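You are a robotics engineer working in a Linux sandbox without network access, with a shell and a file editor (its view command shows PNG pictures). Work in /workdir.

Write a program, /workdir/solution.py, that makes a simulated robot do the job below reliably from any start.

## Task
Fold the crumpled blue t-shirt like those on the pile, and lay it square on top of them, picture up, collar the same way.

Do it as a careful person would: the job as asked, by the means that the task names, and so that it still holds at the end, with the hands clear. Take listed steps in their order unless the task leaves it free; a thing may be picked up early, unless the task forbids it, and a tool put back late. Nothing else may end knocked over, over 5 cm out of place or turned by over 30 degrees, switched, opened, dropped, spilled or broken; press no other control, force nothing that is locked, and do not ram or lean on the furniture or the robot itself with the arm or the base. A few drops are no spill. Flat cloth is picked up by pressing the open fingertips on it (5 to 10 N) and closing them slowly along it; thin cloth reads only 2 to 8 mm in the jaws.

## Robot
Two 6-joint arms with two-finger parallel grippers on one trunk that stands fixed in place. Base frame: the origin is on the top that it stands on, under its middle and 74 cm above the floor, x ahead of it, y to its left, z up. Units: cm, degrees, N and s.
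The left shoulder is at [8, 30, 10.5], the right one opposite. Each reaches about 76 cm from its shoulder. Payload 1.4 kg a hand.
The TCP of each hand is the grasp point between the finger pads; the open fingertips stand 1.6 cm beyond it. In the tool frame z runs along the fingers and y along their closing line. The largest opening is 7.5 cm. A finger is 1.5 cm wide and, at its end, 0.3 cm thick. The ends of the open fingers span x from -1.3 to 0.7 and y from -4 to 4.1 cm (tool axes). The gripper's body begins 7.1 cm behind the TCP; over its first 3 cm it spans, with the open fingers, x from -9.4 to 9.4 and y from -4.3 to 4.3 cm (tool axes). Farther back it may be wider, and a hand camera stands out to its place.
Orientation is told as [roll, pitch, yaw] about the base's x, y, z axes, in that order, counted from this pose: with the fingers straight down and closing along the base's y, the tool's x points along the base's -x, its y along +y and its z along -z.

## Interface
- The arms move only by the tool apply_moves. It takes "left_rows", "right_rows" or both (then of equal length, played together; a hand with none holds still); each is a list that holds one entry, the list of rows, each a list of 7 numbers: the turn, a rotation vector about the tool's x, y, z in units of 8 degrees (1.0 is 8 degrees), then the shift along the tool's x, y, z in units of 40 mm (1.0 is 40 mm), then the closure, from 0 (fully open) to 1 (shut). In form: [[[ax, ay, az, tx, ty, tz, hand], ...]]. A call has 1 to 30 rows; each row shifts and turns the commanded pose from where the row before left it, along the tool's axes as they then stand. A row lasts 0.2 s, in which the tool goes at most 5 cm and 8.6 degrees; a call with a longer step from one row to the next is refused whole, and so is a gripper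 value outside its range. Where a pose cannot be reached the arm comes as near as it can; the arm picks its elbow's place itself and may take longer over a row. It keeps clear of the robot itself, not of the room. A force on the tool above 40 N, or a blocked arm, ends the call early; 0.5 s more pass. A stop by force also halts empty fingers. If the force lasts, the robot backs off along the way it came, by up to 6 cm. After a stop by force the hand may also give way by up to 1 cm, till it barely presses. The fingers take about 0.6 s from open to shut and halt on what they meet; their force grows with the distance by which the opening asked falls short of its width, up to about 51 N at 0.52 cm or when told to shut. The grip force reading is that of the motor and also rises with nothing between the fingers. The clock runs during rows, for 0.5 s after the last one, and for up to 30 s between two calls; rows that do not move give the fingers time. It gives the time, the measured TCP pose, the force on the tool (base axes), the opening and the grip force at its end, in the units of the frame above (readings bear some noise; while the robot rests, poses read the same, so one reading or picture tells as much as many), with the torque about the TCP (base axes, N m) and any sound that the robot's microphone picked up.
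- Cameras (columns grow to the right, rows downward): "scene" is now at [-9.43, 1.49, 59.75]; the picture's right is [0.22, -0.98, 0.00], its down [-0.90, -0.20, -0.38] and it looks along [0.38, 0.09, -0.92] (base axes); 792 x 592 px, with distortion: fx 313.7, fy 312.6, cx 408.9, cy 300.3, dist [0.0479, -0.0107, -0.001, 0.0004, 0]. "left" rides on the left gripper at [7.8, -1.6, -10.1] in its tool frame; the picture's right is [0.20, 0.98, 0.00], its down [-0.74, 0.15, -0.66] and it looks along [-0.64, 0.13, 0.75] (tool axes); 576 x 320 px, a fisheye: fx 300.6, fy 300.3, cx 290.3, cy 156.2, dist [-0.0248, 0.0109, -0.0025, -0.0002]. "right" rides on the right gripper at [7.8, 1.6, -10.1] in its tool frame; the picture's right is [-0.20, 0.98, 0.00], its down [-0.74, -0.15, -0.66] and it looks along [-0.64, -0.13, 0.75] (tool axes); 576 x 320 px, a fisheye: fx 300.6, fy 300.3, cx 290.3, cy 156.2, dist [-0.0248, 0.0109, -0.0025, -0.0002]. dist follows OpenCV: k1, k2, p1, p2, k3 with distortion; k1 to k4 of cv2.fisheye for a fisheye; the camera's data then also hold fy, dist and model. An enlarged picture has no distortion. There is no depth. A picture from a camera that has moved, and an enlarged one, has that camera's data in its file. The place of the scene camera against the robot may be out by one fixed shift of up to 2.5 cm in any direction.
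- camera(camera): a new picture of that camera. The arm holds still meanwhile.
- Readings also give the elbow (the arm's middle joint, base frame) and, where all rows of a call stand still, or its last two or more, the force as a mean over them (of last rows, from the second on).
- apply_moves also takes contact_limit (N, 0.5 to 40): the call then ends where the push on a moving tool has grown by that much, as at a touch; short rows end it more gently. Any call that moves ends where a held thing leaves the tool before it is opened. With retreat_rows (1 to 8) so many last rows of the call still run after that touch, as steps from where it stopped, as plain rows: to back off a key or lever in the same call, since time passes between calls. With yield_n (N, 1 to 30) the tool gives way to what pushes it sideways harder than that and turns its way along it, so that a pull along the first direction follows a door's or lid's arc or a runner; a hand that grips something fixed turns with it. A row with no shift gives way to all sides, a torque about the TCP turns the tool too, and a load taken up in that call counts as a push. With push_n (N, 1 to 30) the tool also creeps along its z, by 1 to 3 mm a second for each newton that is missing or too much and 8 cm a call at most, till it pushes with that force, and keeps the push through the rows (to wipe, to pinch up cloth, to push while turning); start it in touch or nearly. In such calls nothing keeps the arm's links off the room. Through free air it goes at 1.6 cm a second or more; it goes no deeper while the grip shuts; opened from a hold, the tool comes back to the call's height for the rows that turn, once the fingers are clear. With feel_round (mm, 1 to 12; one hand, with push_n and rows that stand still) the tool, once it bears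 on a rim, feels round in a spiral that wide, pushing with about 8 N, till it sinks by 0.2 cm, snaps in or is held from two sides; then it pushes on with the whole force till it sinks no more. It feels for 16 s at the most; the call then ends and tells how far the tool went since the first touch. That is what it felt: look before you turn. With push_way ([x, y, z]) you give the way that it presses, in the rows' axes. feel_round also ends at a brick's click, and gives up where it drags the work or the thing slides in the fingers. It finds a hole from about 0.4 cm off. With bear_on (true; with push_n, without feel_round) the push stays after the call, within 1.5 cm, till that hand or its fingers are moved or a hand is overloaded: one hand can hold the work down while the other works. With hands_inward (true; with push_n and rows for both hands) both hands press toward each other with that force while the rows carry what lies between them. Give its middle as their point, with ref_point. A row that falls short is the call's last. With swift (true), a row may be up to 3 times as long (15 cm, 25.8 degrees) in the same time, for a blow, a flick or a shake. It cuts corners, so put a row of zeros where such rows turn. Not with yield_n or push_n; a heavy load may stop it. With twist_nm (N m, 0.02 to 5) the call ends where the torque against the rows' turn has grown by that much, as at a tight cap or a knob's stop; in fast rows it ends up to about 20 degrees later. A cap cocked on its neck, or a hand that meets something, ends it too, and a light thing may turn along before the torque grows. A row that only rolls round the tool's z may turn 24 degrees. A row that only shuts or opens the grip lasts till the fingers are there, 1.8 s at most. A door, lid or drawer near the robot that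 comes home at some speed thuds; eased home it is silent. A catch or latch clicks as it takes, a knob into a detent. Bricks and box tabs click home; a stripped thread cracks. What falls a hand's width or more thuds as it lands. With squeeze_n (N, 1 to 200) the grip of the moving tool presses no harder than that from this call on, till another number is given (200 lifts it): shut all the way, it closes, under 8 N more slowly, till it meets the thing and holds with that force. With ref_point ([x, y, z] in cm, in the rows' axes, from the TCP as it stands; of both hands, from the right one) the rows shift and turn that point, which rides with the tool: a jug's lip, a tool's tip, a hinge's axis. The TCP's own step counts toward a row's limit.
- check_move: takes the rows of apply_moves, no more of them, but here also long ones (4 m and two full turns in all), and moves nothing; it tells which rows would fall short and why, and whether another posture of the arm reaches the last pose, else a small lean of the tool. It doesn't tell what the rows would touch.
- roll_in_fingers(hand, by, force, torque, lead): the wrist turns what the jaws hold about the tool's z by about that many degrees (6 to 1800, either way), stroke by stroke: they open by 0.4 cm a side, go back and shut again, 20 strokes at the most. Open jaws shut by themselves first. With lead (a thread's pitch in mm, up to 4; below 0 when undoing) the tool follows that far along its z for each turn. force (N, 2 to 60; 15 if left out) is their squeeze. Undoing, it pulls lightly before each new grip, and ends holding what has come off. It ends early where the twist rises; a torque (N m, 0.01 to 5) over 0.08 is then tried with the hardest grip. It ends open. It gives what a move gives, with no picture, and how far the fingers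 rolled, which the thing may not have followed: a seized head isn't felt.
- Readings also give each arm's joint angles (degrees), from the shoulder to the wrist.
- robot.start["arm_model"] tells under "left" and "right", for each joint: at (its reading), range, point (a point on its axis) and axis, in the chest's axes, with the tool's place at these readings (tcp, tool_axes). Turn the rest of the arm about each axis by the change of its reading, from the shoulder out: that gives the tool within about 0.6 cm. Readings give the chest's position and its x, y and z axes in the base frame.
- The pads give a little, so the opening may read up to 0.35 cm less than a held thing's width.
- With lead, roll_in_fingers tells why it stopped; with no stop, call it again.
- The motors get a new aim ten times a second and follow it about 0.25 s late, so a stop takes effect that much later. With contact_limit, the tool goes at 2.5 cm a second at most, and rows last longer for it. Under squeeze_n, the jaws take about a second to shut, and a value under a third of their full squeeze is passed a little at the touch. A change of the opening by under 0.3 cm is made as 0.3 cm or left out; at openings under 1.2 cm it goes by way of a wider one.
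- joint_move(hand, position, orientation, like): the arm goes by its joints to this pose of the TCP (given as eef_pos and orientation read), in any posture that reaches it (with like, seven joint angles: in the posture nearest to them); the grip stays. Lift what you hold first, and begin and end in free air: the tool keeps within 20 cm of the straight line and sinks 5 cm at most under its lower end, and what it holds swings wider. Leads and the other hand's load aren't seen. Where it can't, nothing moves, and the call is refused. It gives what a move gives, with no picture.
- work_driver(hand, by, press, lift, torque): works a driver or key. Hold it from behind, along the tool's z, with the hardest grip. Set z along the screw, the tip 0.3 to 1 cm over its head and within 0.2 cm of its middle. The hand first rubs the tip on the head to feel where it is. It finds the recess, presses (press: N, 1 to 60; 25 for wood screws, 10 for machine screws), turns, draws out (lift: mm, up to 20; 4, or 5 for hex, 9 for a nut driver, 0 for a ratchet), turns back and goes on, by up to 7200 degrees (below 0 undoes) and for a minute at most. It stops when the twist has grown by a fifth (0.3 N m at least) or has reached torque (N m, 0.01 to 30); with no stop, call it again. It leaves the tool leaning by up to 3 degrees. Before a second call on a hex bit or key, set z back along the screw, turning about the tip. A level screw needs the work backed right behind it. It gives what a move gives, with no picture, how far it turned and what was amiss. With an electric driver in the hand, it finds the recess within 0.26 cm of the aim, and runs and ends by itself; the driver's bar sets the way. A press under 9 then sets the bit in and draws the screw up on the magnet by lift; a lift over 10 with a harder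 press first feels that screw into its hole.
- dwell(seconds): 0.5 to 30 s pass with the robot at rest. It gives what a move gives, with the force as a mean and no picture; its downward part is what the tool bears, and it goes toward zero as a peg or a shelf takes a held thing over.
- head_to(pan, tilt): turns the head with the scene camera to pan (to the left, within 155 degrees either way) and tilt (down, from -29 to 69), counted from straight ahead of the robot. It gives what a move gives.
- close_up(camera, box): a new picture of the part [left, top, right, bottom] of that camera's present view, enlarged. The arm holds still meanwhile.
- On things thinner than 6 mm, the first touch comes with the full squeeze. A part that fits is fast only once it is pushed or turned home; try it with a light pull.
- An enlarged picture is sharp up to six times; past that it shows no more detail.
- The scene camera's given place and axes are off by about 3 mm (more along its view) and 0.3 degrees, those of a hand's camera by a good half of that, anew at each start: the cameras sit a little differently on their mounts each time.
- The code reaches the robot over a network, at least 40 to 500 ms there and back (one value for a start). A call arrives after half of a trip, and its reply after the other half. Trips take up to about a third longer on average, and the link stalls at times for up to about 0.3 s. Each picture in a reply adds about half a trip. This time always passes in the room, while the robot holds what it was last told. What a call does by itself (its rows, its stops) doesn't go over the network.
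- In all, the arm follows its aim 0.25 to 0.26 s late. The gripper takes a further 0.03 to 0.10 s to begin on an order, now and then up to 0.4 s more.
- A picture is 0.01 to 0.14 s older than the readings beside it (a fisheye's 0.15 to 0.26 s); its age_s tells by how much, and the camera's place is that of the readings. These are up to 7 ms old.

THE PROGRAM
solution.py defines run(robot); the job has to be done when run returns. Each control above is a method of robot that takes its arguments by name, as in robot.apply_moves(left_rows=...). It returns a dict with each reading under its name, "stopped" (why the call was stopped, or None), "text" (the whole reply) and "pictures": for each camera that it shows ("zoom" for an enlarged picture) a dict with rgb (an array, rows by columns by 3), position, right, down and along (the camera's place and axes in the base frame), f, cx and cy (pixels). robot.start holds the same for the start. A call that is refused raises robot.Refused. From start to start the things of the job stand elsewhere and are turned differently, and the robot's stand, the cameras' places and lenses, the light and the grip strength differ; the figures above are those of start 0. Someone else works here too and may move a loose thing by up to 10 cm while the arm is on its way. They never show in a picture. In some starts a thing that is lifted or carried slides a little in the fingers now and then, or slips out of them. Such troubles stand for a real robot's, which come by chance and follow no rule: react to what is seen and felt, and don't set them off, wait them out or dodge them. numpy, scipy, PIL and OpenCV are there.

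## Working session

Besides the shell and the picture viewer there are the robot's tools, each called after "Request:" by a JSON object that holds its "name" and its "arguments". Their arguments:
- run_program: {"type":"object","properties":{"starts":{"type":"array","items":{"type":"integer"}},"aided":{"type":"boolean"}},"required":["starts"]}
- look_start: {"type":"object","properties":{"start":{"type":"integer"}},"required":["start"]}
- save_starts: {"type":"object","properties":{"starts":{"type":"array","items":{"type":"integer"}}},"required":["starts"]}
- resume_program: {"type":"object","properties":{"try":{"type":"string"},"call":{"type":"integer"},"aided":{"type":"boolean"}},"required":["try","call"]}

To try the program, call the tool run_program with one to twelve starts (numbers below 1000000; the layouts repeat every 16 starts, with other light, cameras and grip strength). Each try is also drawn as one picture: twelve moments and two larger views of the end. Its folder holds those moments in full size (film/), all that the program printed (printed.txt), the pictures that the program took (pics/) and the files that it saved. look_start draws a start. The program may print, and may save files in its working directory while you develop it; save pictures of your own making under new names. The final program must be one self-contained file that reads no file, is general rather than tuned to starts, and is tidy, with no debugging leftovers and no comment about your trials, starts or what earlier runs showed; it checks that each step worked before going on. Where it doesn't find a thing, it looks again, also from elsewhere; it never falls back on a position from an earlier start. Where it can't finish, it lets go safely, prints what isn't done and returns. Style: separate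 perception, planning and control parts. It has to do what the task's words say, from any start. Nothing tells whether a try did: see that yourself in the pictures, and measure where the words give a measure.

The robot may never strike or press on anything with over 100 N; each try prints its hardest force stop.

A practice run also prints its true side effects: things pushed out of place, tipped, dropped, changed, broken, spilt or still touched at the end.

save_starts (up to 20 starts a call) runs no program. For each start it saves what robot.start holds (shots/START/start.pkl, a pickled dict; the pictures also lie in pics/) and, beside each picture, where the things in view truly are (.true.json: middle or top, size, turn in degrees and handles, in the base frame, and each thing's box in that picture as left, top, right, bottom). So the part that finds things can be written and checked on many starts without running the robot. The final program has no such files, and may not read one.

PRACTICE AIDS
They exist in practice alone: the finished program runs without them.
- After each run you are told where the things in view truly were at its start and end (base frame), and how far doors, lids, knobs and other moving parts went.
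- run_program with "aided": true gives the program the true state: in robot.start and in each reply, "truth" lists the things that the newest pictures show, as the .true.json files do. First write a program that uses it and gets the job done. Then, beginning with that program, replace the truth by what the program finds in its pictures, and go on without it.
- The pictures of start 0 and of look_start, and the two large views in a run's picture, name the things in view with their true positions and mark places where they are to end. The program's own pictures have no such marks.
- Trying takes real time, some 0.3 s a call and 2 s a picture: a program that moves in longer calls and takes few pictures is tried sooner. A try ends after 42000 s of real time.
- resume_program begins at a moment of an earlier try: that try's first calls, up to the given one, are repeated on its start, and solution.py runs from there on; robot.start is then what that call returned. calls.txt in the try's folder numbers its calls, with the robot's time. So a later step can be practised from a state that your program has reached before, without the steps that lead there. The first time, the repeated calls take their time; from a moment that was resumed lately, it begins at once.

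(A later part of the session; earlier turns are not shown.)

```bash
cd /workdir && cat src/c_shirt.py src/d_motion.py
```

```text
# ======================================================================
# Perception: the shirt
# ======================================================================

# The flat shirt, measured from the middle of its print: across (toward the orange stripe) and toward the collar.
HALF_WIDTH = 16.0
SIDE_EDGE = 15.0
HEM_LEVEL = -26.0
NECK_HALF = 4.9
NECK_LEVEL = 16.9
WAIST_LEVEL = -5.6
HEM_INSET = 2.7

# By so much the height of a folded shirt makes its far side look farther out.
PARALLAX = 1.5

Strip = namedtuple("Strip", "waist up width length")
Packet = namedtuple("Packet", "centre up size outline")


class Outline:
    """The closed edge of a patch of cloth, counter-clockwise in even steps, with its corners and stitched stretches."""

    STEP = 0.25

    def __init__(self, view, cloth):
        contour = max(cv2.findContours(cloth.astype(np.uint8), cv2.RETR_EXTERNAL, cv2.CHAIN_APPROX_NONE)[0], key=len)
        raw = ndimage.gaussian_filter1d(view.low + contour[:, 0, ::-1] / view.scale, 1.5, axis=0, mode="wrap")
        if cv2.contourArea(raw.astype(np.float32), oriented=True) < 0:
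            raw = raw[::-1]
        length = np.r_[0, np.cumsum(norm(np.diff(raw, axis=0)))]
        self.points = np.stack([np.interp(np.arange(0, length[-1], self.STEP), length, column) for column in raw.T], 1)
        self.inward = unit(heading(self.ahead(0.75) - self.ahead(-0.75)) + 90)
        self.stitch = self.stitching(view)

    def ahead(self, distance):
        return np.roll(self.points, -round(distance / self.STEP), 0)

    def bend(self, reach):
        """By how many degrees the edge turns at each point, between the points so far before and after it."""
        return wrap(heading(self.ahead(reach) - self.points) - heading(self.points - self.ahead(-reach)))

    def stitching(self, view):
        """How much darker a thin line is, that runs beside the edge as the seam of a hem does."""
        depths = np.arange(0.5, 2.5, 0.1)
        shade = np.log(view.at(view.colour[..., 1:].mean(-1), self.points[:, None] + depths[:, None] * self.inward[:, None]) + 0.02)
        shade = ndimage.gaussian_filter(shade, (2.0, 0.7), mode=("wrap", "nearest"))
        line = np.minimum(shade[:, :-8], shade[:, 8:]) - shade[:, 4:-4]
        return ndimage.gaussian_filter1d(np.clip(line.max(1), 0, 0.12), 4, mode="wrap")

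    def corners(self):
        bend = self.bend(2.0)
        return np.nonzero((bend > 40) & (bend == ndimage.maximum_filter1d(bend, 13, mode="wrap")))[0]


class Sight:
    """The shirt as it lies on the table."""

    def __init__(self, view, cloth, room):
        self.view, self.cloth, self.outline, self.print = view, cloth, Outline(view, cloth), Print(view, cloth)
        points = self.outline.points
        self.free = (room.table.margin(points) > 1.0) & ~room.pile.hides(points, 1.6)
        self.area, self.centre = cloth.sum() / view.scale ** 2, view.xy[cloth].mean(0)

    def inside(self, index, depth):
        """The place on the cloth that lies so deep behind this point of the outline."""
        near = self.view.xy[self.cloth & (norm(self.view.xy - self.outline.points[index]) < depth + 1.5)]
        way = near.mean(0) - self.outline.points[index]
        return self.outline.points[index] + depth * way / norm(way)

    def hem(self, whole=True):
        """The right and left end of a straight, stitched edge on the far side. A whole hem shows both of its square corners.

        The more an edge is bowed or askew, the plainer its stitches have to be."""
        outline, found = self.outline, []
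        for first, last in itertools.permutations(outline.corners(), 2):
            stretch = (first + np.arange((last - first) % len(outline.points) + 1)) % len(outline.points)
            ends = outline.points[[first, last]]
            chord, inward = norm(ends[1] - ends[0]), heading(ends[1] - ends[0]) + 90
            bow, askew = np.abs((outline.points[stretch] - ends[0]) @ unit(inward)).max(), abs(wrap(inward - 180))
            if not (24 < chord < 33.5 and len(stretch) * outline.STEP < 1.06 * chord and bow < 3.2 and askew < 25):
                continue
            flanks = heading(np.array([outline.ahead(-3.5)[first], outline.ahead(3.5)[last]]) - ends)
            square = chord > 26.5 and np.abs(wrap(flanks - inward)).max() < 32 and self.free[stretch].mean() > 0.85
            stitched = np.minimum(outline.stitch[stretch] / 0.035, 1).mean()
            if (square or not whole) and stitched > 0.1 + 0.1 * bow + 0.025 * askew:
                found.append((chord, ends))
        return max(found, key=lambda edge: edge[0])[1] if found else None


class Figure:
    """A shirt that lies face up, measured in the frame of its print: across (toward the orange stripe) and toward the collar."""

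    def __init__(self, sight):
        self.sight, self.origin, self.up = sight, sight.print.centre, sight.print.up
        self.near = self.far = None
        folds = [self.edge(facing, across, (HEM_LEVEL + 2, 10)) for facing, across in ((180, (-12.5, -3.5)), (0, (3.5, 12.5)))]
        folds = list(itertools.takewhile(lambda fold: len(fold) > 90, folds))
        if folds:
            self.up -= np.degrees(np.arctan(np.mean([np.polyfit(fold[:, 1], fold[:, 0], 1)[0] for fold in folds])))
            self.near = np.median(self.edge(180, (-13.5, -2), (HEM_LEVEL + 2, 10))[:, 0])
        if len(folds) == 2:
            self.far = np.median(self.edge(0, (2, 13.5), (HEM_LEVEL + 2, 10))[:, 0])

    def points(self):
        return (self.sight.outline.points - self.origin) @ turn2(self.up - 90)

    def place(self, across, along):
        return self.origin + turn2(self.up - 90) @ [across, along]

    def edge(self, facing, across, along):
        """The free points of the outline in a window that face this way (0: to the orange side)."""
        points, outward = self.points(), heading(-self.sight.outline.inward) - self.up + 90
        inside = ((points > [across[0], along[0]]) & (points < [across[1], along[1]])).all(1)
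        return points[inside & self.sight.free & (np.abs(wrap(outward - facing)) < 50)]

    def neck(self, sign):
        """The sharp corner at one side of the collar (sign 1: the orange side), or where the print says it should be."""
        points, expected = self.points(), np.array([sign * NECK_HALF, NECK_LEVEL])
        away = np.abs(points - expected)
        merit = np.where(self.sight.free & (away[:, 0] < 4.5), self.sight.outline.bend(1.25) - away @ [3, 12], 0)
        return points[merit.argmax()] if merit.max() > 12 else expected

    def line(self, sign, low, high):
        """The ends of the fold line at the hem and at the shoulder, so far from the cloth's middle; None if it lies badly."""
        side = self.edge(90 - 90 * sign, sorted([sign * 10.5, sign * 20]), (HEM_LEVEL + 2, -2))
        if len(side) < 20:
            return None
        side = side[side[:, 1] < side[:, 1].min() + 10]
        across = sign * (np.percentile(sign * side[:, 0], 75) - SIDE_EDGE + low)
        hem = self.edge(-90, (across - 5, across + 3), (HEM_LEVEL - 3, HEM_LEVEL + 3))
        if len(hem) < 8:
            return None
        shoulder = self.neck(sign) + [sign * (high - NECK_HALF), -3.0 - 0.35 * (high - NECK_HALF)]
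        return self.place(across, np.median(hem[:, 1]) + HEM_INSET), self.place(*shoulder)

    def fold_line(self):
        """The line along which the next side is to be folded under: first the red one, then the orange one."""
        if self.near is None:
            return self.line(-1, 6.9, 7.4)
        return self.line(1, 7.3, 8.0) if self.far is None and self.points()[:, 0].min() > self.near - 3.5 else None

    def red_edge(self):
        """The ends of a line that runs just inside of the red side's edge, at the hem and at the shoulder."""
        points = self.points()
        levels = points[points[:, 0] < -3, 1].min(initial=0) + HEM_INSET + 0.3, NECK_LEVEL - 4.4
        return [self.place(points[np.abs(points[:, 1] - level) < 1.5, 0].min(initial=0) + 1.2, level) for level in levels]

    def strip(self, width):
        """The waist, heading and width of a shirt whose sides are both neatly folded under; else None."""
        if self.far is None:
            return None
        points, middle = self.points(), (self.near + self.far) / 2
        hem, neck = np.median(points[(points[:, 1] < -15) & (np.abs(points[:, 0] - middle) < 6), 1]), points[:, 1].max()
        sticking_out = max(points[:, 0].max() - self.far, self.near - points[:, 0].min(), hem - points[:, 1].min())
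        log("   strip", np.array([self.near, self.far, hem, neck, sticking_out]))  # DEV
        if abs(self.far - self.near - width) > 2.5 or abs(middle) > 2 or sticking_out > 2 or abs(neck - hem - NECK_LEVEL + HEM_LEVEL) > 3:
            return None
        return Strip(self.place(middle, (neck + hem) / 2 - 0.1), self.up, self.far - self.near, neck - hem)

    def packet(self):
        """The middle, heading, size and outline of a shirt that is neatly folded to the size of those on the pile; else None."""
        near, far = (self.edge(facing, across, (WAIST_LEVEL + 1, 11)) for facing, across in ((180, (-12.5, -5)), (0, (5, 13))))
        fold = self.edge(-90, (-6, 6), (WAIST_LEVEL - 4, WAIST_LEVEL + 4))
        if min(len(near), len(far), len(fold)) < 30:
            return None
        askew = np.arctan(np.mean([np.polyfit(side[:, 1], side[:, 0], 1)[0] for side in (near, far)]))
        self.up -= np.degrees(askew)
        near, far, fold = (points @ turn2(np.degrees(askew)).T for points in (near, far, fold))
        points = self.points()
        low, high = np.array([np.median(near[:, 0]), np.median(fold[:, 1])]), np.array([np.median(far[:, 0]), points[:, 1].max()])
        sticking_out = np.r_[low - points.min(0), points.max(0) - high].max()
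        log("   packet", low, high, sticking_out, np.ptp(points[:, 0]), self.up)  # DEV
        high[0] -= PARALLAX
        if np.abs(high - low - FOLDED_SIZE).max() > 2.5 or sticking_out > 2.5 or np.ptp(points[:, 0]) - PARALLAX > FOLDED_SIZE[0] + 3:
            return None
        return Packet(self.place(*(low + high) / 2), self.up, high - low, points - (low + high) / 2)


class Stacked:
    """The shirt on the pile: where its print lies against that of the pile, and how far any cloth stands out beyond the pile."""

    def __init__(self, view, pile):
        cloth = min(view.patches(view.cloth, 100), key=lambda patch: norm(view.xy[patch] - pile.centre).min(), default=view.cloth)
        self.print = Print(view, cloth)
        levels = np.linspace(0, view.z + 0.5, 12)
        self.overhang = np.min([pile.distance(view.on_level(view.xy[cloth], z)) for z in levels], 0).max(initial=0)
        if self.print.whole:
            self.turn = wrap(self.print.up - pile.up)
            self.offset = (self.print.centre - pile.print_centre) @ pile.axes

    def fault(self, margin):
        """What is amiss, in words, if the shirt is to lie within this share of the limits; None if it lies well."""
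        if not self.print.whole:
            return "its picture does not show whole"
        if abs(self.turn) > 10 * margin:
            return "it lies askew"
        if self.overhang > 2.0 * margin or np.abs(self.offset).max() > 2.5 * margin:
            return "it is not flush with the pile's edges"
        if (np.abs(self.print.size - PRINT_SIZE) / [1.1, 1.7]).max() > margin:
            return "its top is not smooth"
        return None
# ======================================================================
# Planning: arm motion
# ======================================================================

CLEARANCES = 1.4, 2.4, 3.6
SLACK = 14.0, 20.0, 20.0
TIP = 1.6


def tool_axes(attitude):
    """Tool axes for (yaw, lean, tilt): the fingers lean toward the heading yaw, and tilt to its left."""
    (c, cl, ct), (s, sl, st) = (f(np.radians(np.moveaxis(attitude, -1, 0))) for f in (np.cos, np.sin))
    ahead, y, up = np.stack([c, s, 0 * c], -1), np.stack([-s * ct, c * ct, st], -1), np.stack([s * st, -c * st, ct], -1)
    cl, sl = cl[..., None], sl[..., None]
    return np.stack([-ahead * cl - up * sl, y, ahead * sl - up * cl], -1)


def shortfall(values, least):
    return np.maximum(0, least - values) ** 2


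class ArmModel:
    """Closed-form kinematics of one arm, and balls that cover its links."""

    HAND = np.array([[0.3, 4.3, 1.6, 0.6], [0.3, -4.3, 1.6, 0.6], [-0.6, 6.5, -6.5, 1.1], [-0.6, -6.5, -6.5, 1.1],
                     [-8.7, 5.2, -6.2, 1.4], [-8.7, -5.2, -6.2, 1.4], [-4.2, 7.8, -11.7, 1.0], [-4.2, -7.8, -11.7, 1.0],
                     [-4.4, 0.0, -9.0, 3.8], [-5.0, 0.0, -18.5, 5.6], [8.5, 2.2, -11.5, 1.7], [3.8, 0.7, -13.0, 1.2]])
    RADII = np.r_[HAND[:, 3], 4.3, 3.5, 4.0, 5.0, 6.0]
    ELBOW = 15
    MAST = (([-0.4, 0.0, 0.0], [-1.6, 0.0, 3.2], 6.0), ([1.6, 0.0, 7.0], [-19.0, 0.0, 56.5], 1.8))

    def __init__(self, start, side):
        model = start["arm_model"][side]
        chest = np.array(start["chest position"])
        point = np.array(model["point"]) + chest
        tcp, axes = np.array(model["tcp"]) + chest, np.array(model["tool_axes"]).T
        self.base = point[0, :2]
        self.shoulder = np.array([norm(point[1, :2] - self.base), point[1, 2]])
        self.upper, self.fore = norm(point[3] - point[1]), norm(point[4] - point[3])
        wrist = point[6] + axes[:, 2] * ((point[5] - point[6]) @ axes[:, 2])
        self.wrist, self.neck = axes.T @ (wrist - tcp), norm(wrist - point[4])
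        fore = point[4] - point[3]
        at = model["at"]
        self.crank = np.degrees(np.arctan2(fore[2], norm(fore[:2]))) + at[1] + at[3]
        self.limits = np.array(model["range"])[[1, 3, 4, 5, 6]]
        self.hand = np.vstack([self.HAND[:, :3] * [1, -np.sign(self.base[1]), 1], self.wrist])

    def solve(self, pose):
        """Returns the margins to the joints' limits (degrees) and the balls' centres."""
        p, axes = pose[..., :3], tool_axes(pose[..., 3:6])
        hand = p[..., None, :] + np.einsum("...ij,kj->...ki", axes, self.hand - [0, 0, TIP])
        flat = hand[..., -1, :2] - self.base
        r = norm(flat) + 1e-9
        out = np.concatenate([flat / r[..., None], 0 * r[..., None]], -1)
        up = np.array([0.0, 0.0, 1.0])
        across = np.cross(up, out)
        z = axes[..., 2]
        pitch = np.arctan2((z * out).sum(-1), -z[..., 2])
        sway = np.degrees(np.arcsin(np.clip((z * across).sum(-1), -1, 1)))
        axis5 = out * np.cos(pitch)[..., None] + up * np.sin(pitch)[..., None]
        roll = np.degrees(np.arctan2((axes[..., 1] * axis5).sum(-1), -(axes[..., 0] * axis5).sum(-1)))
        dr = r - self.neck * np.sin(pitch) - self.shoulder[0]
        dz = hand[..., -1, 2] + self.neck * np.cos(pitch) - self.shoulder[1]
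        d = np.hypot(dr, dz)
        rise = np.arctan2(dz, dr) + np.arccos(
            np.clip((d * d + self.upper ** 2 - self.fore ** 2) / (2 * d * self.upper), -1, 1))
        er, ez = self.upper * np.cos(rise), self.upper * np.sin(rise)
        q2 = 90 - np.degrees(rise)
        q3 = self.crank - q2 - np.degrees(np.arctan2(dz - ez, dr - er))
        q = np.stack([q2, q3, 180 - np.degrees(pitch) - q2 - q3, 90 + sway, roll], -1)
        reach = np.stack([8 * (self.upper + self.fore - d), 2 * (r - 4), 62 - np.abs(sway)], -1)
        margins = np.concatenate([q - self.limits[:, 0], self.limits[:, 1] - q, reach], -1)

        def place(a, b):
            return np.r_[self.base, 0] + out * (a + self.shoulder[0])[..., None] + up * (b + self.shoulder[1])[..., None]

        joint4, elbow = place(dr, dz), place(er, ez)
        links = [joint4, (2 * joint4 + elbow) / 3, (joint4 + 2 * elbow) / 3, elbow, place(er / 2, ez / 2)]
        return margins, np.concatenate([hand[..., :-1, :], np.stack(links, -2)], -2)

    def trouble(self, margins, balls, room, clearance):
        """Zero for a pose that is well within reach and clear of the mast, the room and the arm itself."""
        hand, radii = balls[..., :len(self.HAND), :], self.HAND[:, 3]
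        foot, up = np.r_[self.base, 0.0], np.array([0.0, 0.0, 1.0])
        gaps = [segment_distance(balls, np.array(a), np.array(b)) - r - self.RADII for a, b, r in self.MAST]
        gaps += [segment_distance(hand, f, f + 8 * up) - 4.2 - radii for f in (foot, foot * [1, -1, 1])]
        gaps += [segment_distance(hand, foot + self.shoulder[1] * up, balls[..., self.ELBOW, None, :]) - 6.0 - radii,
                 hand[..., 2:, 2] - room.floor(hand[..., 2:, :2]) - radii[2:] + 0.7,
                 room.wall_distance(balls[..., :2]) - self.RADII]
        return shortfall(margins / 3, 1.5).sum(-1) + shortfall(np.concatenate(gaps, -1), clearance).sum(-1)


class MotionPlanner:
    """Turns way points into rows. A pose is the fingertips' x, y, z, and yaw, lean, tilt and grip; the attitude gives way."""

    SPACING = np.array([3.0, 3.0, 3.0, 12.0, 12.0, 12.0, 1.0])

    def __init__(self, start, room):
        self.models, self.room = {side: ArmModel(start, side) for side in SIDES}, room

    def azimuth(self, side, xy):
        return float(heading(np.asarray(xy[:2]) - self.models[side].base))

    def parked(self, side):
        """The place, height and attitude at which a hand hides little of the table. The left one turns outward, unless the wall is near."""
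        base = self.models[side].base
        yaw = 14 if side == "left" and self.room.wall_distance(base + [19.5, 0]) > 18 else 0
        return base + 19.5 * unit(yaw), 20.5, (yaw, 20, 0)

    def sag(self, side, xy):
        """How far below a top the fingertips must be asked to be, so that the soft arm presses them lightly on it at xy."""
        return -0.55 - 0.013 * norm(xy - self.models[side].base)

    def trouble(self, poses, clearance=CLEARANCES[0]):
        """The trouble of poses of one hand or of both, given by side."""
        solved = {side: self.models[side].solve(pose) for side, pose in poses.items()}
        total = sum(self.models[side].trouble(*solved[side], self.room, clearance) for side in poses)
        if len(poses) == 2:
            left, right = (solved[side][1] for side in SIDES)
            square = (left ** 2).sum(-1)[..., :, None] + (right ** 2).sum(-1)[..., None, :] - 2 * left @ right.swapaxes(-1, -2)
            gaps = np.sqrt(np.maximum(square, 0)) - ArmModel.RADII[:, None] - ArmModel.RADII
            total = total + shortfall(gaps, clearance + 1.2).sum((-1, -2))
        return total

    def knots(self, poses, ways):
        """Both hands' wished poses at close steps, as an array of step, side and pose."""
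        count = len(next(iter(ways.values())))
        table = [[poses[side] for side in SIDES]]
        for k in range(count):
            table.append([[old if side not in ways or ways[side][k][i] is None else ways[side][k][i] for i, old in enumerate(pose)]
                          for side, pose in zip(SIDES, table[-1])])
        table = np.array(table, float)
        counts = np.ceil(norm(np.diff(table, axis=0) / self.SPACING).max(1) + 1e-6).astype(int)
        return np.concatenate([table[:1]] + [np.linspace(a, b, n + 1)[1:] for a, b, n in zip(table, table[1:], counts)])

    def relax(self, wished, moving, clearance, slack=SLACK):
        """Bends the attitudes of the moving hands as little as will avoid trouble. Returns the poses and their cost."""
        low = wished[1:, moving, 2] - self.room.floor(wished[1:, moving, :2]) < 2.9
        weight = np.ones(low.shape + (3,)) / np.square(slack)
        weight[..., 2] *= 1 + 60 * low
        weight[-1] *= 6
        probes = np.vstack([np.zeros(3 * len(moving)), 0.05 * np.eye(3 * len(moving))]).reshape(-1, 1, len(moving), 3)

        def cost(flat):
            bend = flat.reshape(weight.shape)
            poses = np.repeat(wished[None, 1:], len(probes), 0)
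            poses[:, :, moving, 3:6] += bend + probes
            trouble = 60 * self.trouble({side: poses[:, :, k] for k, side in enumerate(SIDES)}, clearance)
            jerk = np.diff(bend, axis=0, prepend=0)
            slope = (trouble[1:] - trouble[0]).T.reshape(bend.shape) / 0.05 + 2 * weight * bend - 0.04 * np.diff(jerk, axis=0, append=0)
            return trouble[0].sum() + (weight * bend ** 2).sum() + 0.02 * (jerk ** 2).sum(), slope.ravel()

        outward = np.radians(heading(wished[1:, moving, :2] - [self.models[SIDES[k]].base for k in moving]) - wished[1:, moving, 3])
        guesses = [0 * weight, np.stack([0 * outward, 45 * np.cos(outward), 45 * np.sin(outward)], -1) - wished[1:, moving, 3:6] * [0, 1, 1]]
        best = None
        for guess in guesses:
            if best is None or best.fun > 8 * len(wished):
                result = optimize.minimize(cost, guess.ravel(), jac=True, method="L-BFGS-B", options={"maxiter": 120, "ftol": 1e-5})
                best = result if best is None or result.fun < best.fun else best
        poses = wished.copy()
        poses[1:, moving, 3:6] += best.x.reshape(weight.shape)
        return poses, best.fun

    def settle(self, poses, goals, clearance):
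        """The poses nearest to these goals that are free of trouble."""
        wished = self.knots(poses, {side: [point] for side, point in goals.items()})[-1]
        settled = self.relax(np.array([wished] * 4), [k for k, side in enumerate(SIDES) if side in goals], clearance, (7, 20, 20))[0][-1]
        return {side: settled[k] for k, side in enumerate(SIDES) if side in goals}

    def plan(self, poses, ways, speed, clearance, slack=SLACK):
        """One pose per row for each hand that has way points (in which None keeps a value)."""
        moving = [k for k, side in enumerate(SIDES) if side in ways]
        path, _ = self.relax(self.knots(poses, ways), moving, clearance, slack)
        axes = tool_axes(path[..., 3:6])
        turns = np.degrees(np.arccos(np.clip(((axes[1:] * axes[:-1]).sum((-1, -2)) - 1) / 2, -1, 1)))
        steps = np.abs(np.diff(path, axis=0))
        clock = np.r_[0, np.cumsum(np.max([norm(steps[..., :3]) / (0.2 * speed), turns / 7.8, steps[..., 6] / 0.3], (0, 2)) + 1e-6)]
        count = int(np.ceil(clock[-1]))
        pace = np.r_[0.3, 0.7, np.ones(count - 2), 0.7, 0.3] if count > 2 else np.ones(count)
        times = np.cumsum(pace) / pace.sum() * clock[-1]
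        return {SIDES[k]: np.stack([np.interp(times, clock, column) for column in path[:, k].T], 1) for k in moving}
```

```bash
cd /workdir && cat src/d_steps.py
```

```text
# ======================================================================
# Planning: where to take the cloth and how to lay it
# ======================================================================

class CreasePlanner:
    """Chooses grasps and the way points of each laying. It moves nothing."""

    EDGE_GAP, PILE_GAP = 1.5, 3.9
    TUCK_ATTITUDES = {True: {"left": (-197, 0, 8), "right": (-10, 0, -20)}, False: {"left": (-180, 0, -10), "right": (15, 0, 10)}}
    TUCK_PATHS = {True: ((30.5, 33), (25.5, 21.5), (9, 4.5), (4.5, 2.0), (0.5, 1.2)), False: ((14, 15.5), (6.5, 4.6), (3, 2.0), (-1.0, 1.2))}
    WAIST_ATTITUDES = {"left": (0, -10, 0), "right": (0, 42, 0)}
    HALVING_PATH = (9, 16.8), (2, 17.2), (-4.5, 15.6), (-10.5, 11), (-14.5, 5.5), (-17, 2.5)
    TAUT = 0.8

    def __init__(self, motion):
        self.motion, self.room, self.failed = motion, motion.room, []

    def crowding(self, points, margin, gap):
        """How badly cloth at these places would hang over the table's edge or lie on the pile."""
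        return (shortfall(self.room.table.margin(points), margin) + shortfall(self.room.pile.distance(points), gap)).sum(-1)

    def grasp(self, side, xy, yaw, turn=180.0):
        """The cost and the grasp at xy that is easiest with this yaw, or with it turned by multiples of turn."""
        azimuth = self.motion.azimuth(side, xy)
        yaws = azimuth + wrap(yaw + turn * np.arange(round(360 / turn)) - azimuth)
        poses = np.array([[*xy, self.room.floor(xy), a, lean, 0, 1] for a in yaws for lean in (0, -20, 20, 40)])
        costs = self.motion.trouble({side: poses}) + ((poses[:, 3] - azimuth) / 120) ** 2 + np.abs(poses[:, 4]) / 200
        return costs.min() + shortfall(self.room.table.margin(xy), 2.5), (xy, poses[costs.argmin(), 3:6])

    def best_grasp(self, side, sight, merit, depth=2.6):
        """The grasp behind the point of the outline that has the most merit, is in reach and has not just failed."""
        merit = np.where(sight.free, merit, -np.inf)
        for _ in range(40):
            index = merit.argmax()
            xy = sight.inside(index, depth)
            cost, grasp = self.grasp(side, xy, heading(xy - sight.outline.points[index]))
            clear = self.room.pile.distance(xy) > self.PILE_GAP and all(norm(xy - place) > 2 for place in self.failed)
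            if cost < 1.5 and np.isfinite(merit[index]) and clear:
                return grasp
            merit[norm(sight.outline.points - sight.outline.points[index]) < 1.5] = -np.inf
        raise Setback(f"no edge of the shirt is in reach of the {side} hand")

    def loose_end(self, sight):
        """The right hand's grasp on the most plainly stitched edge of a heap."""
        stitched = ndimage.uniform_filter1d(np.minimum(sight.outline.stitch, 0.06), 44, mode="wrap")
        return {"right": self.best_grasp("right", sight, stitched + 0.0008 * norm(sight.outline.points - sight.centre))}

    def sleeve(self, sight, near):
        """The grasp on the near or the far sleeve of a shirt that lies with its collar to the left. The red side belongs in the right hand."""
        side = "right" if bool(sight.print.stripes) == near else "left"
        return {side: self.best_grasp(side, sight, sight.outline.points @ unit(150 if near else 30))}

    def shoulder(self, centre, up):
        """The left hand's grasp on the red shoulder of a packet whose print lies so; after a miss, nearer to the print."""
        places = centre + np.array([[-5.3, 10.5], [-3.5, 7.5], [0, 5], [0, 0]]) @ turn2(up - 90).T
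        return {"left": self.grasp("left", places[min(len(self.failed), 3)], up - 185, 360)[1]}

    def tail(self, side, sight, held, nearness=0.0):
        """The grasp on the end that is farthest from the held place, with so much preference for its near side."""
        return {side: self.best_grasp(side, sight, norm(sight.outline.points - held) - nearness * sight.outline.points[:, 0])}

    @staticmethod
    def depth(sight, ends):
        """How far each point of the outline lies beyond the line between the ends that the shirt was laid by."""
        return np.where(sight.free, (sight.outline.points - ends["right"]) @ unit(heading(ends["left"] - ends["right"]) - 90), 0)

    def apex_merit(self, sight, ends, keeper):
        """Is largest at the corner of the lower edge that is farthest from the keeper's end."""
        depth = self.depth(sight, ends)
        lower = np.minimum(depth - 0.7 * depth.max(), 0)
        return norm(sight.outline.points - ends[keeper]) + 0.5 * depth + 4 * lower + sight.outline.bend(2.0) / 30

    def keeper(self, sight, ends):
        """The hand whose end is to be kept, while the other one takes a corner of the lower edge."""
        return max(SIDES, key=lambda side: self.apex_merit(sight, ends, side).max())

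    def apex(self, sight, ends, held):
        """The grasps on the keeper's end, unless that is still held, and on the corner that is farthest from it."""
        keeper = held[0] if held else self.keeper(sight, ends)
        grasps = {OTHER[keeper]: self.best_grasp(OTHER[keeper], sight, self.apex_merit(sight, ends, keeper))}
        if not held:
            offsets, outward = sight.outline.points - ends[keeper], unit(heading(ends[keeper] - ends[OTHER[keeper]]))
            grasps[keeper] = self.best_grasp(keeper, sight, offsets @ outward - 0.5 * norm(offsets))
        return grasps

    def hem_grasps(self, hem):
        """Both hands' grasps on the hem's corners, clear of the pile; None where they are out of reach."""
        along, inset = unit(heading(hem[1] - hem[0])), np.arange(2.5, 5.6, 0.25)[:, None]
        rows = (end + sign * inset * along + 2.3 * turn2(90) @ along for end, sign in zip(hem, (1, -1)))
        right, left = (row[np.argmin(shortfall(self.room.pile.distance(row), self.PILE_GAP) + 0.01 * inset[:, 0])] for row in rows)
        normal = heading(left - right) - 90
        options = {"right": self.grasp("right", right, normal + 25, 360), "left": self.grasp("left", left, normal - 25, 360)}
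        return None if max(cost for cost, _ in options.values()) > 1.5 else {side: option[1] for side, option in options.items()}

    @staticmethod
    def pair(stations, span, attitudes):
        """Way points for two hands so far apart, from stations (middle, z, heading from the right hand to the left)."""
        return {side: [goal(middle + sign * span / 2 * unit(line), z, np.add(attitudes[side], [line, 0, 0])) for middle, z, line in stations]
                for side, sign in (("left", 1), ("right", -1))}

    def trail(self, side, place):
        """One hand lets the shirt hang, and then draws it out across the table."""
        sign = 1 if side == "right" else -1
        marks = np.array([[9, 19 * sign], [0, -21 * sign]])
        lane = min((np.array(shift, float) for shift in itertools.product(range(19, 26), range(0, 5))),
                   key=lambda shift: self.crowding(shift + marks, 4, 1) + ((shift - [24, 0]) ** 2) @ [0.05, 0.1])
        way = [goal(lane + [dx, sign * y], z, (sign * 60, 30, 0))
               for dx, y, z in ((0, 8, 38.5), (0, 18.5, 51.5), (0, 18.5, 43.5), (-1, -15.5, 6.5), (-1, -19.5, 2.1))]
        return {side: [goal(place[:2], max(place[2], self.room.floor(place[:2]) + 13.5))] + way[:2]}, {side: way[2:]}

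    def lane(self):
        """Where along y the hem of a hanging shirt has the most room in front of the robot."""
        return min(np.arange(-6.0, 8.0, 0.5), key=lambda y: self.crowding(np.array([[30.5, y - 16], [30.5, y + 16]]), 6, 4) + y * y / 20)

    def hang(self, places):
        """Both hands lift the shirt clear of the table."""
        span, middle = norm(places["left"] - places["right"]), (places["left"] + places["right"]) / 2
        line = 90 + wrap(heading(places["left"] - places["right"]) - 90)
        return self.pair([(middle, 12.5, line), (np.array([37.5, self.lane()]), 41, 90)], span, {"left": (-115, 20, 0), "right": (-65, 20, 0)})

    def show_tail(self, span, lower):
        """Lays the lower part of a hanging shirt flat, the farther out the lower the hands start, and gathers the rest behind it."""
        y, hanging, aside = self.lane(), {"left": (-115, 10, 0), "right": (-65, 10, 0)}, {"left": (-95, 8, -15), "right": (-85, 8, 15)}
        ways = [self.pair([(np.array([x, y]), z, 90)], min(span, most), attitudes) for x, z, most, attitudes in (
            (37.5, 38 - lower, 50, hanging), (14.3, 14.5 - lower, 38, hanging), (13, 8 - lower / 2, 35, aside), (13.5, 2.5, 35, aside))]
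        return {side: [way[side][0] for way in ways] for side in SIDES}

    def spread(self, places):
        """Lets the shirt hang by its hem, turns it, and lays it flat with the collar to the left."""
        span, middle = norm(places["left"] - places["right"]), (places["left"] + places["right"]) / 2
        line = 90 + wrap(heading(places["left"] - places["right"]) - 90)
        marks = np.array([[6.8, 2], [6.8, 41], [16, 41]])
        corner = min((np.array(xy, float) for xy in itertools.product(range(13, 19), range(-25, -15))),
                     key=lambda xy: self.crowding(xy + marks, 5, 1) + ((xy - [16, -19]) ** 2).sum() / 10)
        end, attitudes = corner + [HALF_WIDTH, 1.0], {"left": (-115, 0, 0), "right": (-65, 0, 0)}
        hang = self.pair([(middle, 16.5, line), (np.array([32, 4]), 47, 70), (end + [0, 42], 47, 0)], span, attitudes)
        lay = self.pair([(end + [0, 42], 43, 0), (end + [0, 3], 4.6, 0), (end, 1.8, 0)], span, attitudes)
        return hang, lay

    def fold_grasps(self, line, first):
        """The grasps on a fold line: the right hand at the hem, clear of the table's edge, the left one at the shoulder, clear of the pile."""
        up, inset = heading(line[1] - line[0]), np.arange(0, 4.1, 0.25)[:, None]
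        hem, shoulder = line[0] + inset * unit(up), line[1] - inset * unit(up)
        hem = hem[np.argmin(shortfall(self.room.table.margin(hem), self.EDGE_GAP) + 0.01 * inset[:, 0])]
        shoulder = shoulder[np.argmin(shortfall(self.room.pile.distance(shoulder), self.PILE_GAP) + 0.01 * inset[:, 0])]
        options = {side: self.grasp(side, xy, up + self.TUCK_ATTITUDES[first][side][0], 360) for side, xy in (("right", hem), ("left", shoulder))}
        if max(cost for cost, _ in options.values()) > 3.5 or self.room.pile.distance(shoulder) < self.PILE_GAP - 1:
            return None
        return {side: option[1] for side, option in options.items()}

    def strip_place(self, span, width):
        """Where the first fold of a strip leaves the most room for the second one: its middle and its heading."""
        bases = np.array([model.base for model in self.motion.models.values()])

        def cost(place):
            middle, up = np.array(place[:2]), place[2]
            *near, hem, shoulder = middle + (np.array([[0, -0.5], [0, 0.5], [1, -0.5], [0.9, 0.5]]) * [width, span]) @ turn2(up - 90).T
            cramped = shortfall(norm(np.array(near)[:, None] - bases), 14.5).sum() + 2 * shortfall(np.array(near)[:, 0], 14).sum()
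            tight = 2 * shortfall(self.room.table.margin(hem), self.EDGE_GAP + 0.5) + shortfall(self.room.pile.distance(shoulder), self.PILE_GAP + 0.5)
            return cramped + tight + (middle - [16.5, 1.5]) ** 2 @ [0.05, 0.1] + (up - 90) ** 2 / 30

        *middle, up = min(itertools.product(np.arange(11, 20, 0.5), np.arange(-4, 8, 0.5), (87, 90, 93)), key=cost)
        return np.array(middle), up

    def tuck(self, places, width, first, higher):
        """Lifts a fold line in over the shirt till its side hangs, or so much higher, and lays it outward with the side underneath.

        Also gives the shift by which the opening hands leave the fold, where the robot leaves room for it."""
        span, middle = norm(places["left"] - places["right"]), (places["left"] + places["right"]) / 2
        line = heading(places["left"] - places["right"])
        edge, up = self.strip_place(span, width) if first else (middle, line)
        inward, attitudes = unit(up + (-90 if first else 90)), self.TUCK_ATTITUDES[first]
        stations = [(edge + s * inward, z, up) for s, z in self.TUCK_PATHS[first]]
        top, height, _ = stations[0]
        hang = self.pair([(0.6 * middle + 0.4 * top, 0.6 * height, line), (top, height + higher, up)], span, attitudes)
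        lay = self.pair(stations[1:], span + self.TAUT, attitudes)
        away = np.clip(lay["left"][-1][0] - 14.5, 0, 1.5) if first else 0.0
        return hang, lay, -away * inward

    def waist_grasps(self, strip):
        """Both hands' grasps on the line along which a strip is folded in half."""
        across = (strip.width / 2 - 2.2) * unit(strip.up - 90)
        places = {"left": strip.waist + across, "right": strip.waist - across}
        return {side: (places[side], np.add(self.WAIST_ATTITUDES[side], [strip.up - 90, 0, 0])) for side in SIDES}

    def halve(self, strip):
        """Lifts a strip by its waist and rolls it over its hem, which stays on the table, till the lower half lies underneath.

        The packet comes to lie so far out that a slanted hand fits between it and the robot, but still on the table."""
        path, out, up = np.multiply(self.HALVING_PATH, strip.length / 41.6), unit(strip.up - 90), unit(strip.up)
        middle, shifts = strip.waist + np.clip(25.5 - strip.waist[0], 0, 3.5) * out, np.arange(0, 4.1, 0.25)
        corners = middle + strip.width / 2 * out + (shifts[:, None] + path[-1, 0] - 1.5) * up
        middle = middle + shifts[np.argmin(shortfall(self.room.table.margin(corners), 0.5) + 0.05 * shifts)] * up
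        way = self.pair([(middle + s * up, z, strip.up - 90) for s, z in path], strip.width - 4.4 + self.TAUT, self.WAIST_ATTITUDES)
        return {side: way[side][:1] for side in SIDES}, {side: way[side][1:] for side in SIDES}


class StackPlanner:
    """Plans how a folded packet gets onto the pile. It moves nothing."""

    LAYING_SHIFT, LAYING_TURN = np.array([0.8, 0.6]), 4.0

    def __init__(self, motion):
        self.motion, self.room = motion, motion.room

    @staticmethod
    def clamp_attitude(side, up, slant):
        """A hand at one side of a packet, closing across it, with the fingers slanted toward its middle."""
        return (up - 180, 15, -slant) if side == "left" else (up, 10, -slant)

    def station(self, centre, up, place, z, slants):
        """Both hands' goals at this place (across, along) on either side of a packet."""
        return {side: goal(centre + turn2(up - 90) @ [sign * place[0], place[1]], z, self.clamp_attitude(side, up, slant))
                for side, sign, slant in zip(SIDES, (1, -1), slants)}

    @staticmethod
    def bite(packet, misses):
        """Where the fingertips are to hold all layers of a packet, from its middle: at its sides, short of the hem and the shoulders."""
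        length = packet.size[1]
        along = min(length - 2.5, NECK_LEVEL - HEM_LEVEL - length) - 4.2 - length / 2
        return np.array([min(5.0, packet.size[0] / 2 - 3.2), along]) - min(misses, 1) * np.array([0.4, 1.5])

    def clamps(self, packet, bite, thin):
        """For each hand: where its fingertips are to meet, its attitude, and how far behind that place the bare table begins.

        A hand that has caught too few layers before reaches deeper, with more slant."""
        beside, clamps = packet.outline[np.abs(packet.outline[:, 1] - bite[1]) < 2, 0], {}
        for side, sign, slant, gap in (("left", 1, 22, 0.8), ("right", -1, 28, 1.6)):
            deeper = 1.3 if side in thin else 0.0
            clamps[side] = (packet.centre + turn2(packet.up - 90) @ [sign * (bite[0] - deeper), bite[1]],
                            self.clamp_attitude(side, packet.up, slant + 7 * deeper), np.clip((sign * beside).max() + gap - bite[0], 5.8, 8.5) + deeper)
        return clamps

    def stack(self, packet, bite):
        """Lifts a packet by its open end, and lays it on the pile from the fold on."""
        pile, drop, hold = self.room.pile, packet.size[1] / 2 + bite[1], bite + [1.45, 0]
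        centre, up = pile.centre + pile.axes @ self.LAYING_SHIFT, packet.up + wrap(pile.up + self.LAYING_TURN - packet.up)
        lift = [self.station(packet.centre, packet.up, hold + [0, s], z, slants) for s, z, slants in ((-3, 10, (15, 45)), (-8, drop + 5.5, (5, 45)))]
        carry, *lay = [self.station(centre, up, hold + [0, s], pile.height + z, slants) for s, z, slants in (
            (3.5 - drop, drop + 2, (-10, 55)), (5 - drop, drop - 2, (0, 50)), (-3.5, 5.5, (8, 48)), (0, 1.5, (20, 45)))]
        return [{side: [stop[side] for stop in part] for side in SIDES} for part in (lift, [carry], lay)]

    def strokes(self):
        """Way points (over, down, out) at which the shut fingers smooth the top of the pile toward its sides, collar first."""
        pile = self.room.pile
        attitudes = {"left": (wrap(pile.up - 178), 28, 5), "right": (pile.up + 2, 12, -45)}
        return [{side: [goal(pile.centre + pile.axes @ [sign * across, along], pile.height + z, attitudes[side], 0.0)
                        for across, z in ((4.0, 8.0), (4.0, 0.3), (6.3, 0.3))] for side, sign in zip(SIDES, (1, -1))}
                for along in (2.0, -3.0, -7.5)]

    def pile_is_handy(self):
        """Whether the pile leaves room for the folding, and the hands can lay a packet on it without bending far."""
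        pile = self.room.pile
        wished = {side: np.r_[point[:6], 1] for side, point in self.station(pile.centre, pile.up, (6.5, 4.0), pile.height + 1.5, (20, 45)).items()}
        settled = self.motion.settle(wished, wished, CLEARANCES[0])
        bend = max(norm(settled[side] - wished[side]) for side in SIDES)
        log("   handy", self.motion.trouble(settled), bend)  # DEV
        return norm(pile.centre - (24, 0)) > 25 and self.motion.trouble(settled) < 3 and bend < 45


class PushPlanner:
    """Plans the pushes with a fingertip on its foot that slide the pile to a goal. It moves nothing.

    Places and directions are complex numbers here. The pushes are told in the pile's frame, with 1 toward its collar."""

    HANDY_PLACE = np.array([54.0, 17.0]), 126.0
    GYRATION, REACH, LOST = 8.5, 71.5, 30.0
    CELL = np.array([2.0, 2.0, 6.0])

    def __init__(self, motion, centre, up):
        self.motion, self.room = motion, motion.room
        quarter, offset, self.length = np.array(list(itertools.product(range(4), (-6, -3, 0, 3, 6), (3, 6, 11)))).T
        lever = FOLDED_SIZE[1 - quarter % 2] / 2 - 1j * offset
        growth = np.exp(self.length * abs(lever) / (abs(lever) ** 2 + self.GYRATION ** 2))
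        self.way, self.contact = 1j ** quarter, -lever * 1j ** quarter
        self.turn = 2 * np.arctan(np.tan(np.angle(lever) / 2) * growth) - np.angle(lever)
        self.goal = np.r_[centre, up]
        self.low = np.minimum(self.goal, self.state()) - 6 * self.CELL
        states = self.low + self.CELL * np.moveaxis(np.indices(((np.abs(self.goal - self.state()) / self.CELL) + 13).astype(int)), 0, -1)
        self.costs, outcomes = self.stopping(states), self.outcomes(states)
        for _ in range(10):
            self.costs = ndimage.gaussian_filter(np.minimum(self.stopping(states), self.expected(*outcomes).min(-1)), 0.6)

    def state(self):
        return np.r_[self.room.pile.centre, self.goal[2] + wrap(self.room.pile.up - self.goal[2])]

    def error(self, states):
        """Under 1 where the pile is near enough to its goal."""
        return np.maximum(norm(states[..., :2] - self.goal[:2]) / 4, np.abs(states[..., 2] - self.goal[2]) / 18)

    def stopping(self, states):
        return np.clip(11 * (self.error(states) - 0.52), 0, self.LOST)

    def pushes(self, states):
        """Where each push begins, its direction, and how hard it is for each arm: under 1 if it can be made."""
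        collars = np.exp(1j * np.radians(states[..., 2:]))
        tips, ways = states[..., :1] + 1j * states[..., 1:2] + collars * self.contact, collars * self.way
        arms = np.array([tips - complex(*model.base) for model in self.motion.models.values()])
        farthest = np.maximum(abs(arms + self.length * ways), abs(arms - 3 * ways))
        past_middle = abs(arms) - abs(arms - 1j * ways * (self.contact / self.way).imag)
        return tips, ways, np.max([farthest / self.REACH, abs(np.angle(ways / arms, True)) / 105, past_middle / 4], 0)

    def outcomes(self, states):
        """The state after each push, and whether it is possible and leaves the pile on the table."""
        tips, ways, efforts = self.pushes(states)
        ups = np.radians(states[..., 2:]) + self.turn
        places = tips + self.length * ways - np.exp(1j * ups) * self.contact
        after = np.stack([places.real, places.imag, np.degrees(ups)], -1)
        return after, (efforts.min(0) < 1) & (self.room.table.margin(after[..., :2]) > 13)

    def expected(self, after, possible):
        """The cost of each push and of those that are likely to follow."""
        cells = np.moveaxis((after - self.low) / self.CELL, -1, 0)
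        return np.where(possible, 1 + ndimage.map_coordinates(self.costs, cells, order=1, cval=self.LOST), self.LOST)

    def push(self):
        """A hand and its way points for the next push: down beside the pile, forward, and back up. None if no push helps."""
        costs = self.expected(*self.outcomes(self.state()))
        if costs.min() >= self.stopping(self.state()):
            return None
        tip, way, efforts = (values[..., costs.argmin()] for values in self.pushes(self.state()))
        side, length = SIDES[efforts.argmin()], self.length[costs.argmin()]

        def point(travel, rise):
            xy = np.array([(tip + travel * way).real, (tip + travel * way).imag])
            azimuth = self.motion.azimuth(side, xy)
            aside = wrap(np.angle(way, True) - azimuth)
            return goal(xy, self.motion.sag(side, xy) + rise, (azimuth + 0.3 * aside, 38, 36 * unit(aside)[1]), 0.0)

        log("   push", side, np.array([self.contact[costs.argmin()].real, self.contact[costs.argmin()].imag]), self.way[costs.argmin()].round(), length, np.degrees(self.turn[costs.argmin()]).round(), costs.min().round(1))  # DEV
        return side, [point(-3.5, 12), point(-3.5, 0.5)], [point(length + 0.5, 0.5)], [point(length - 4, 1), point(length - 5, 12)]
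```

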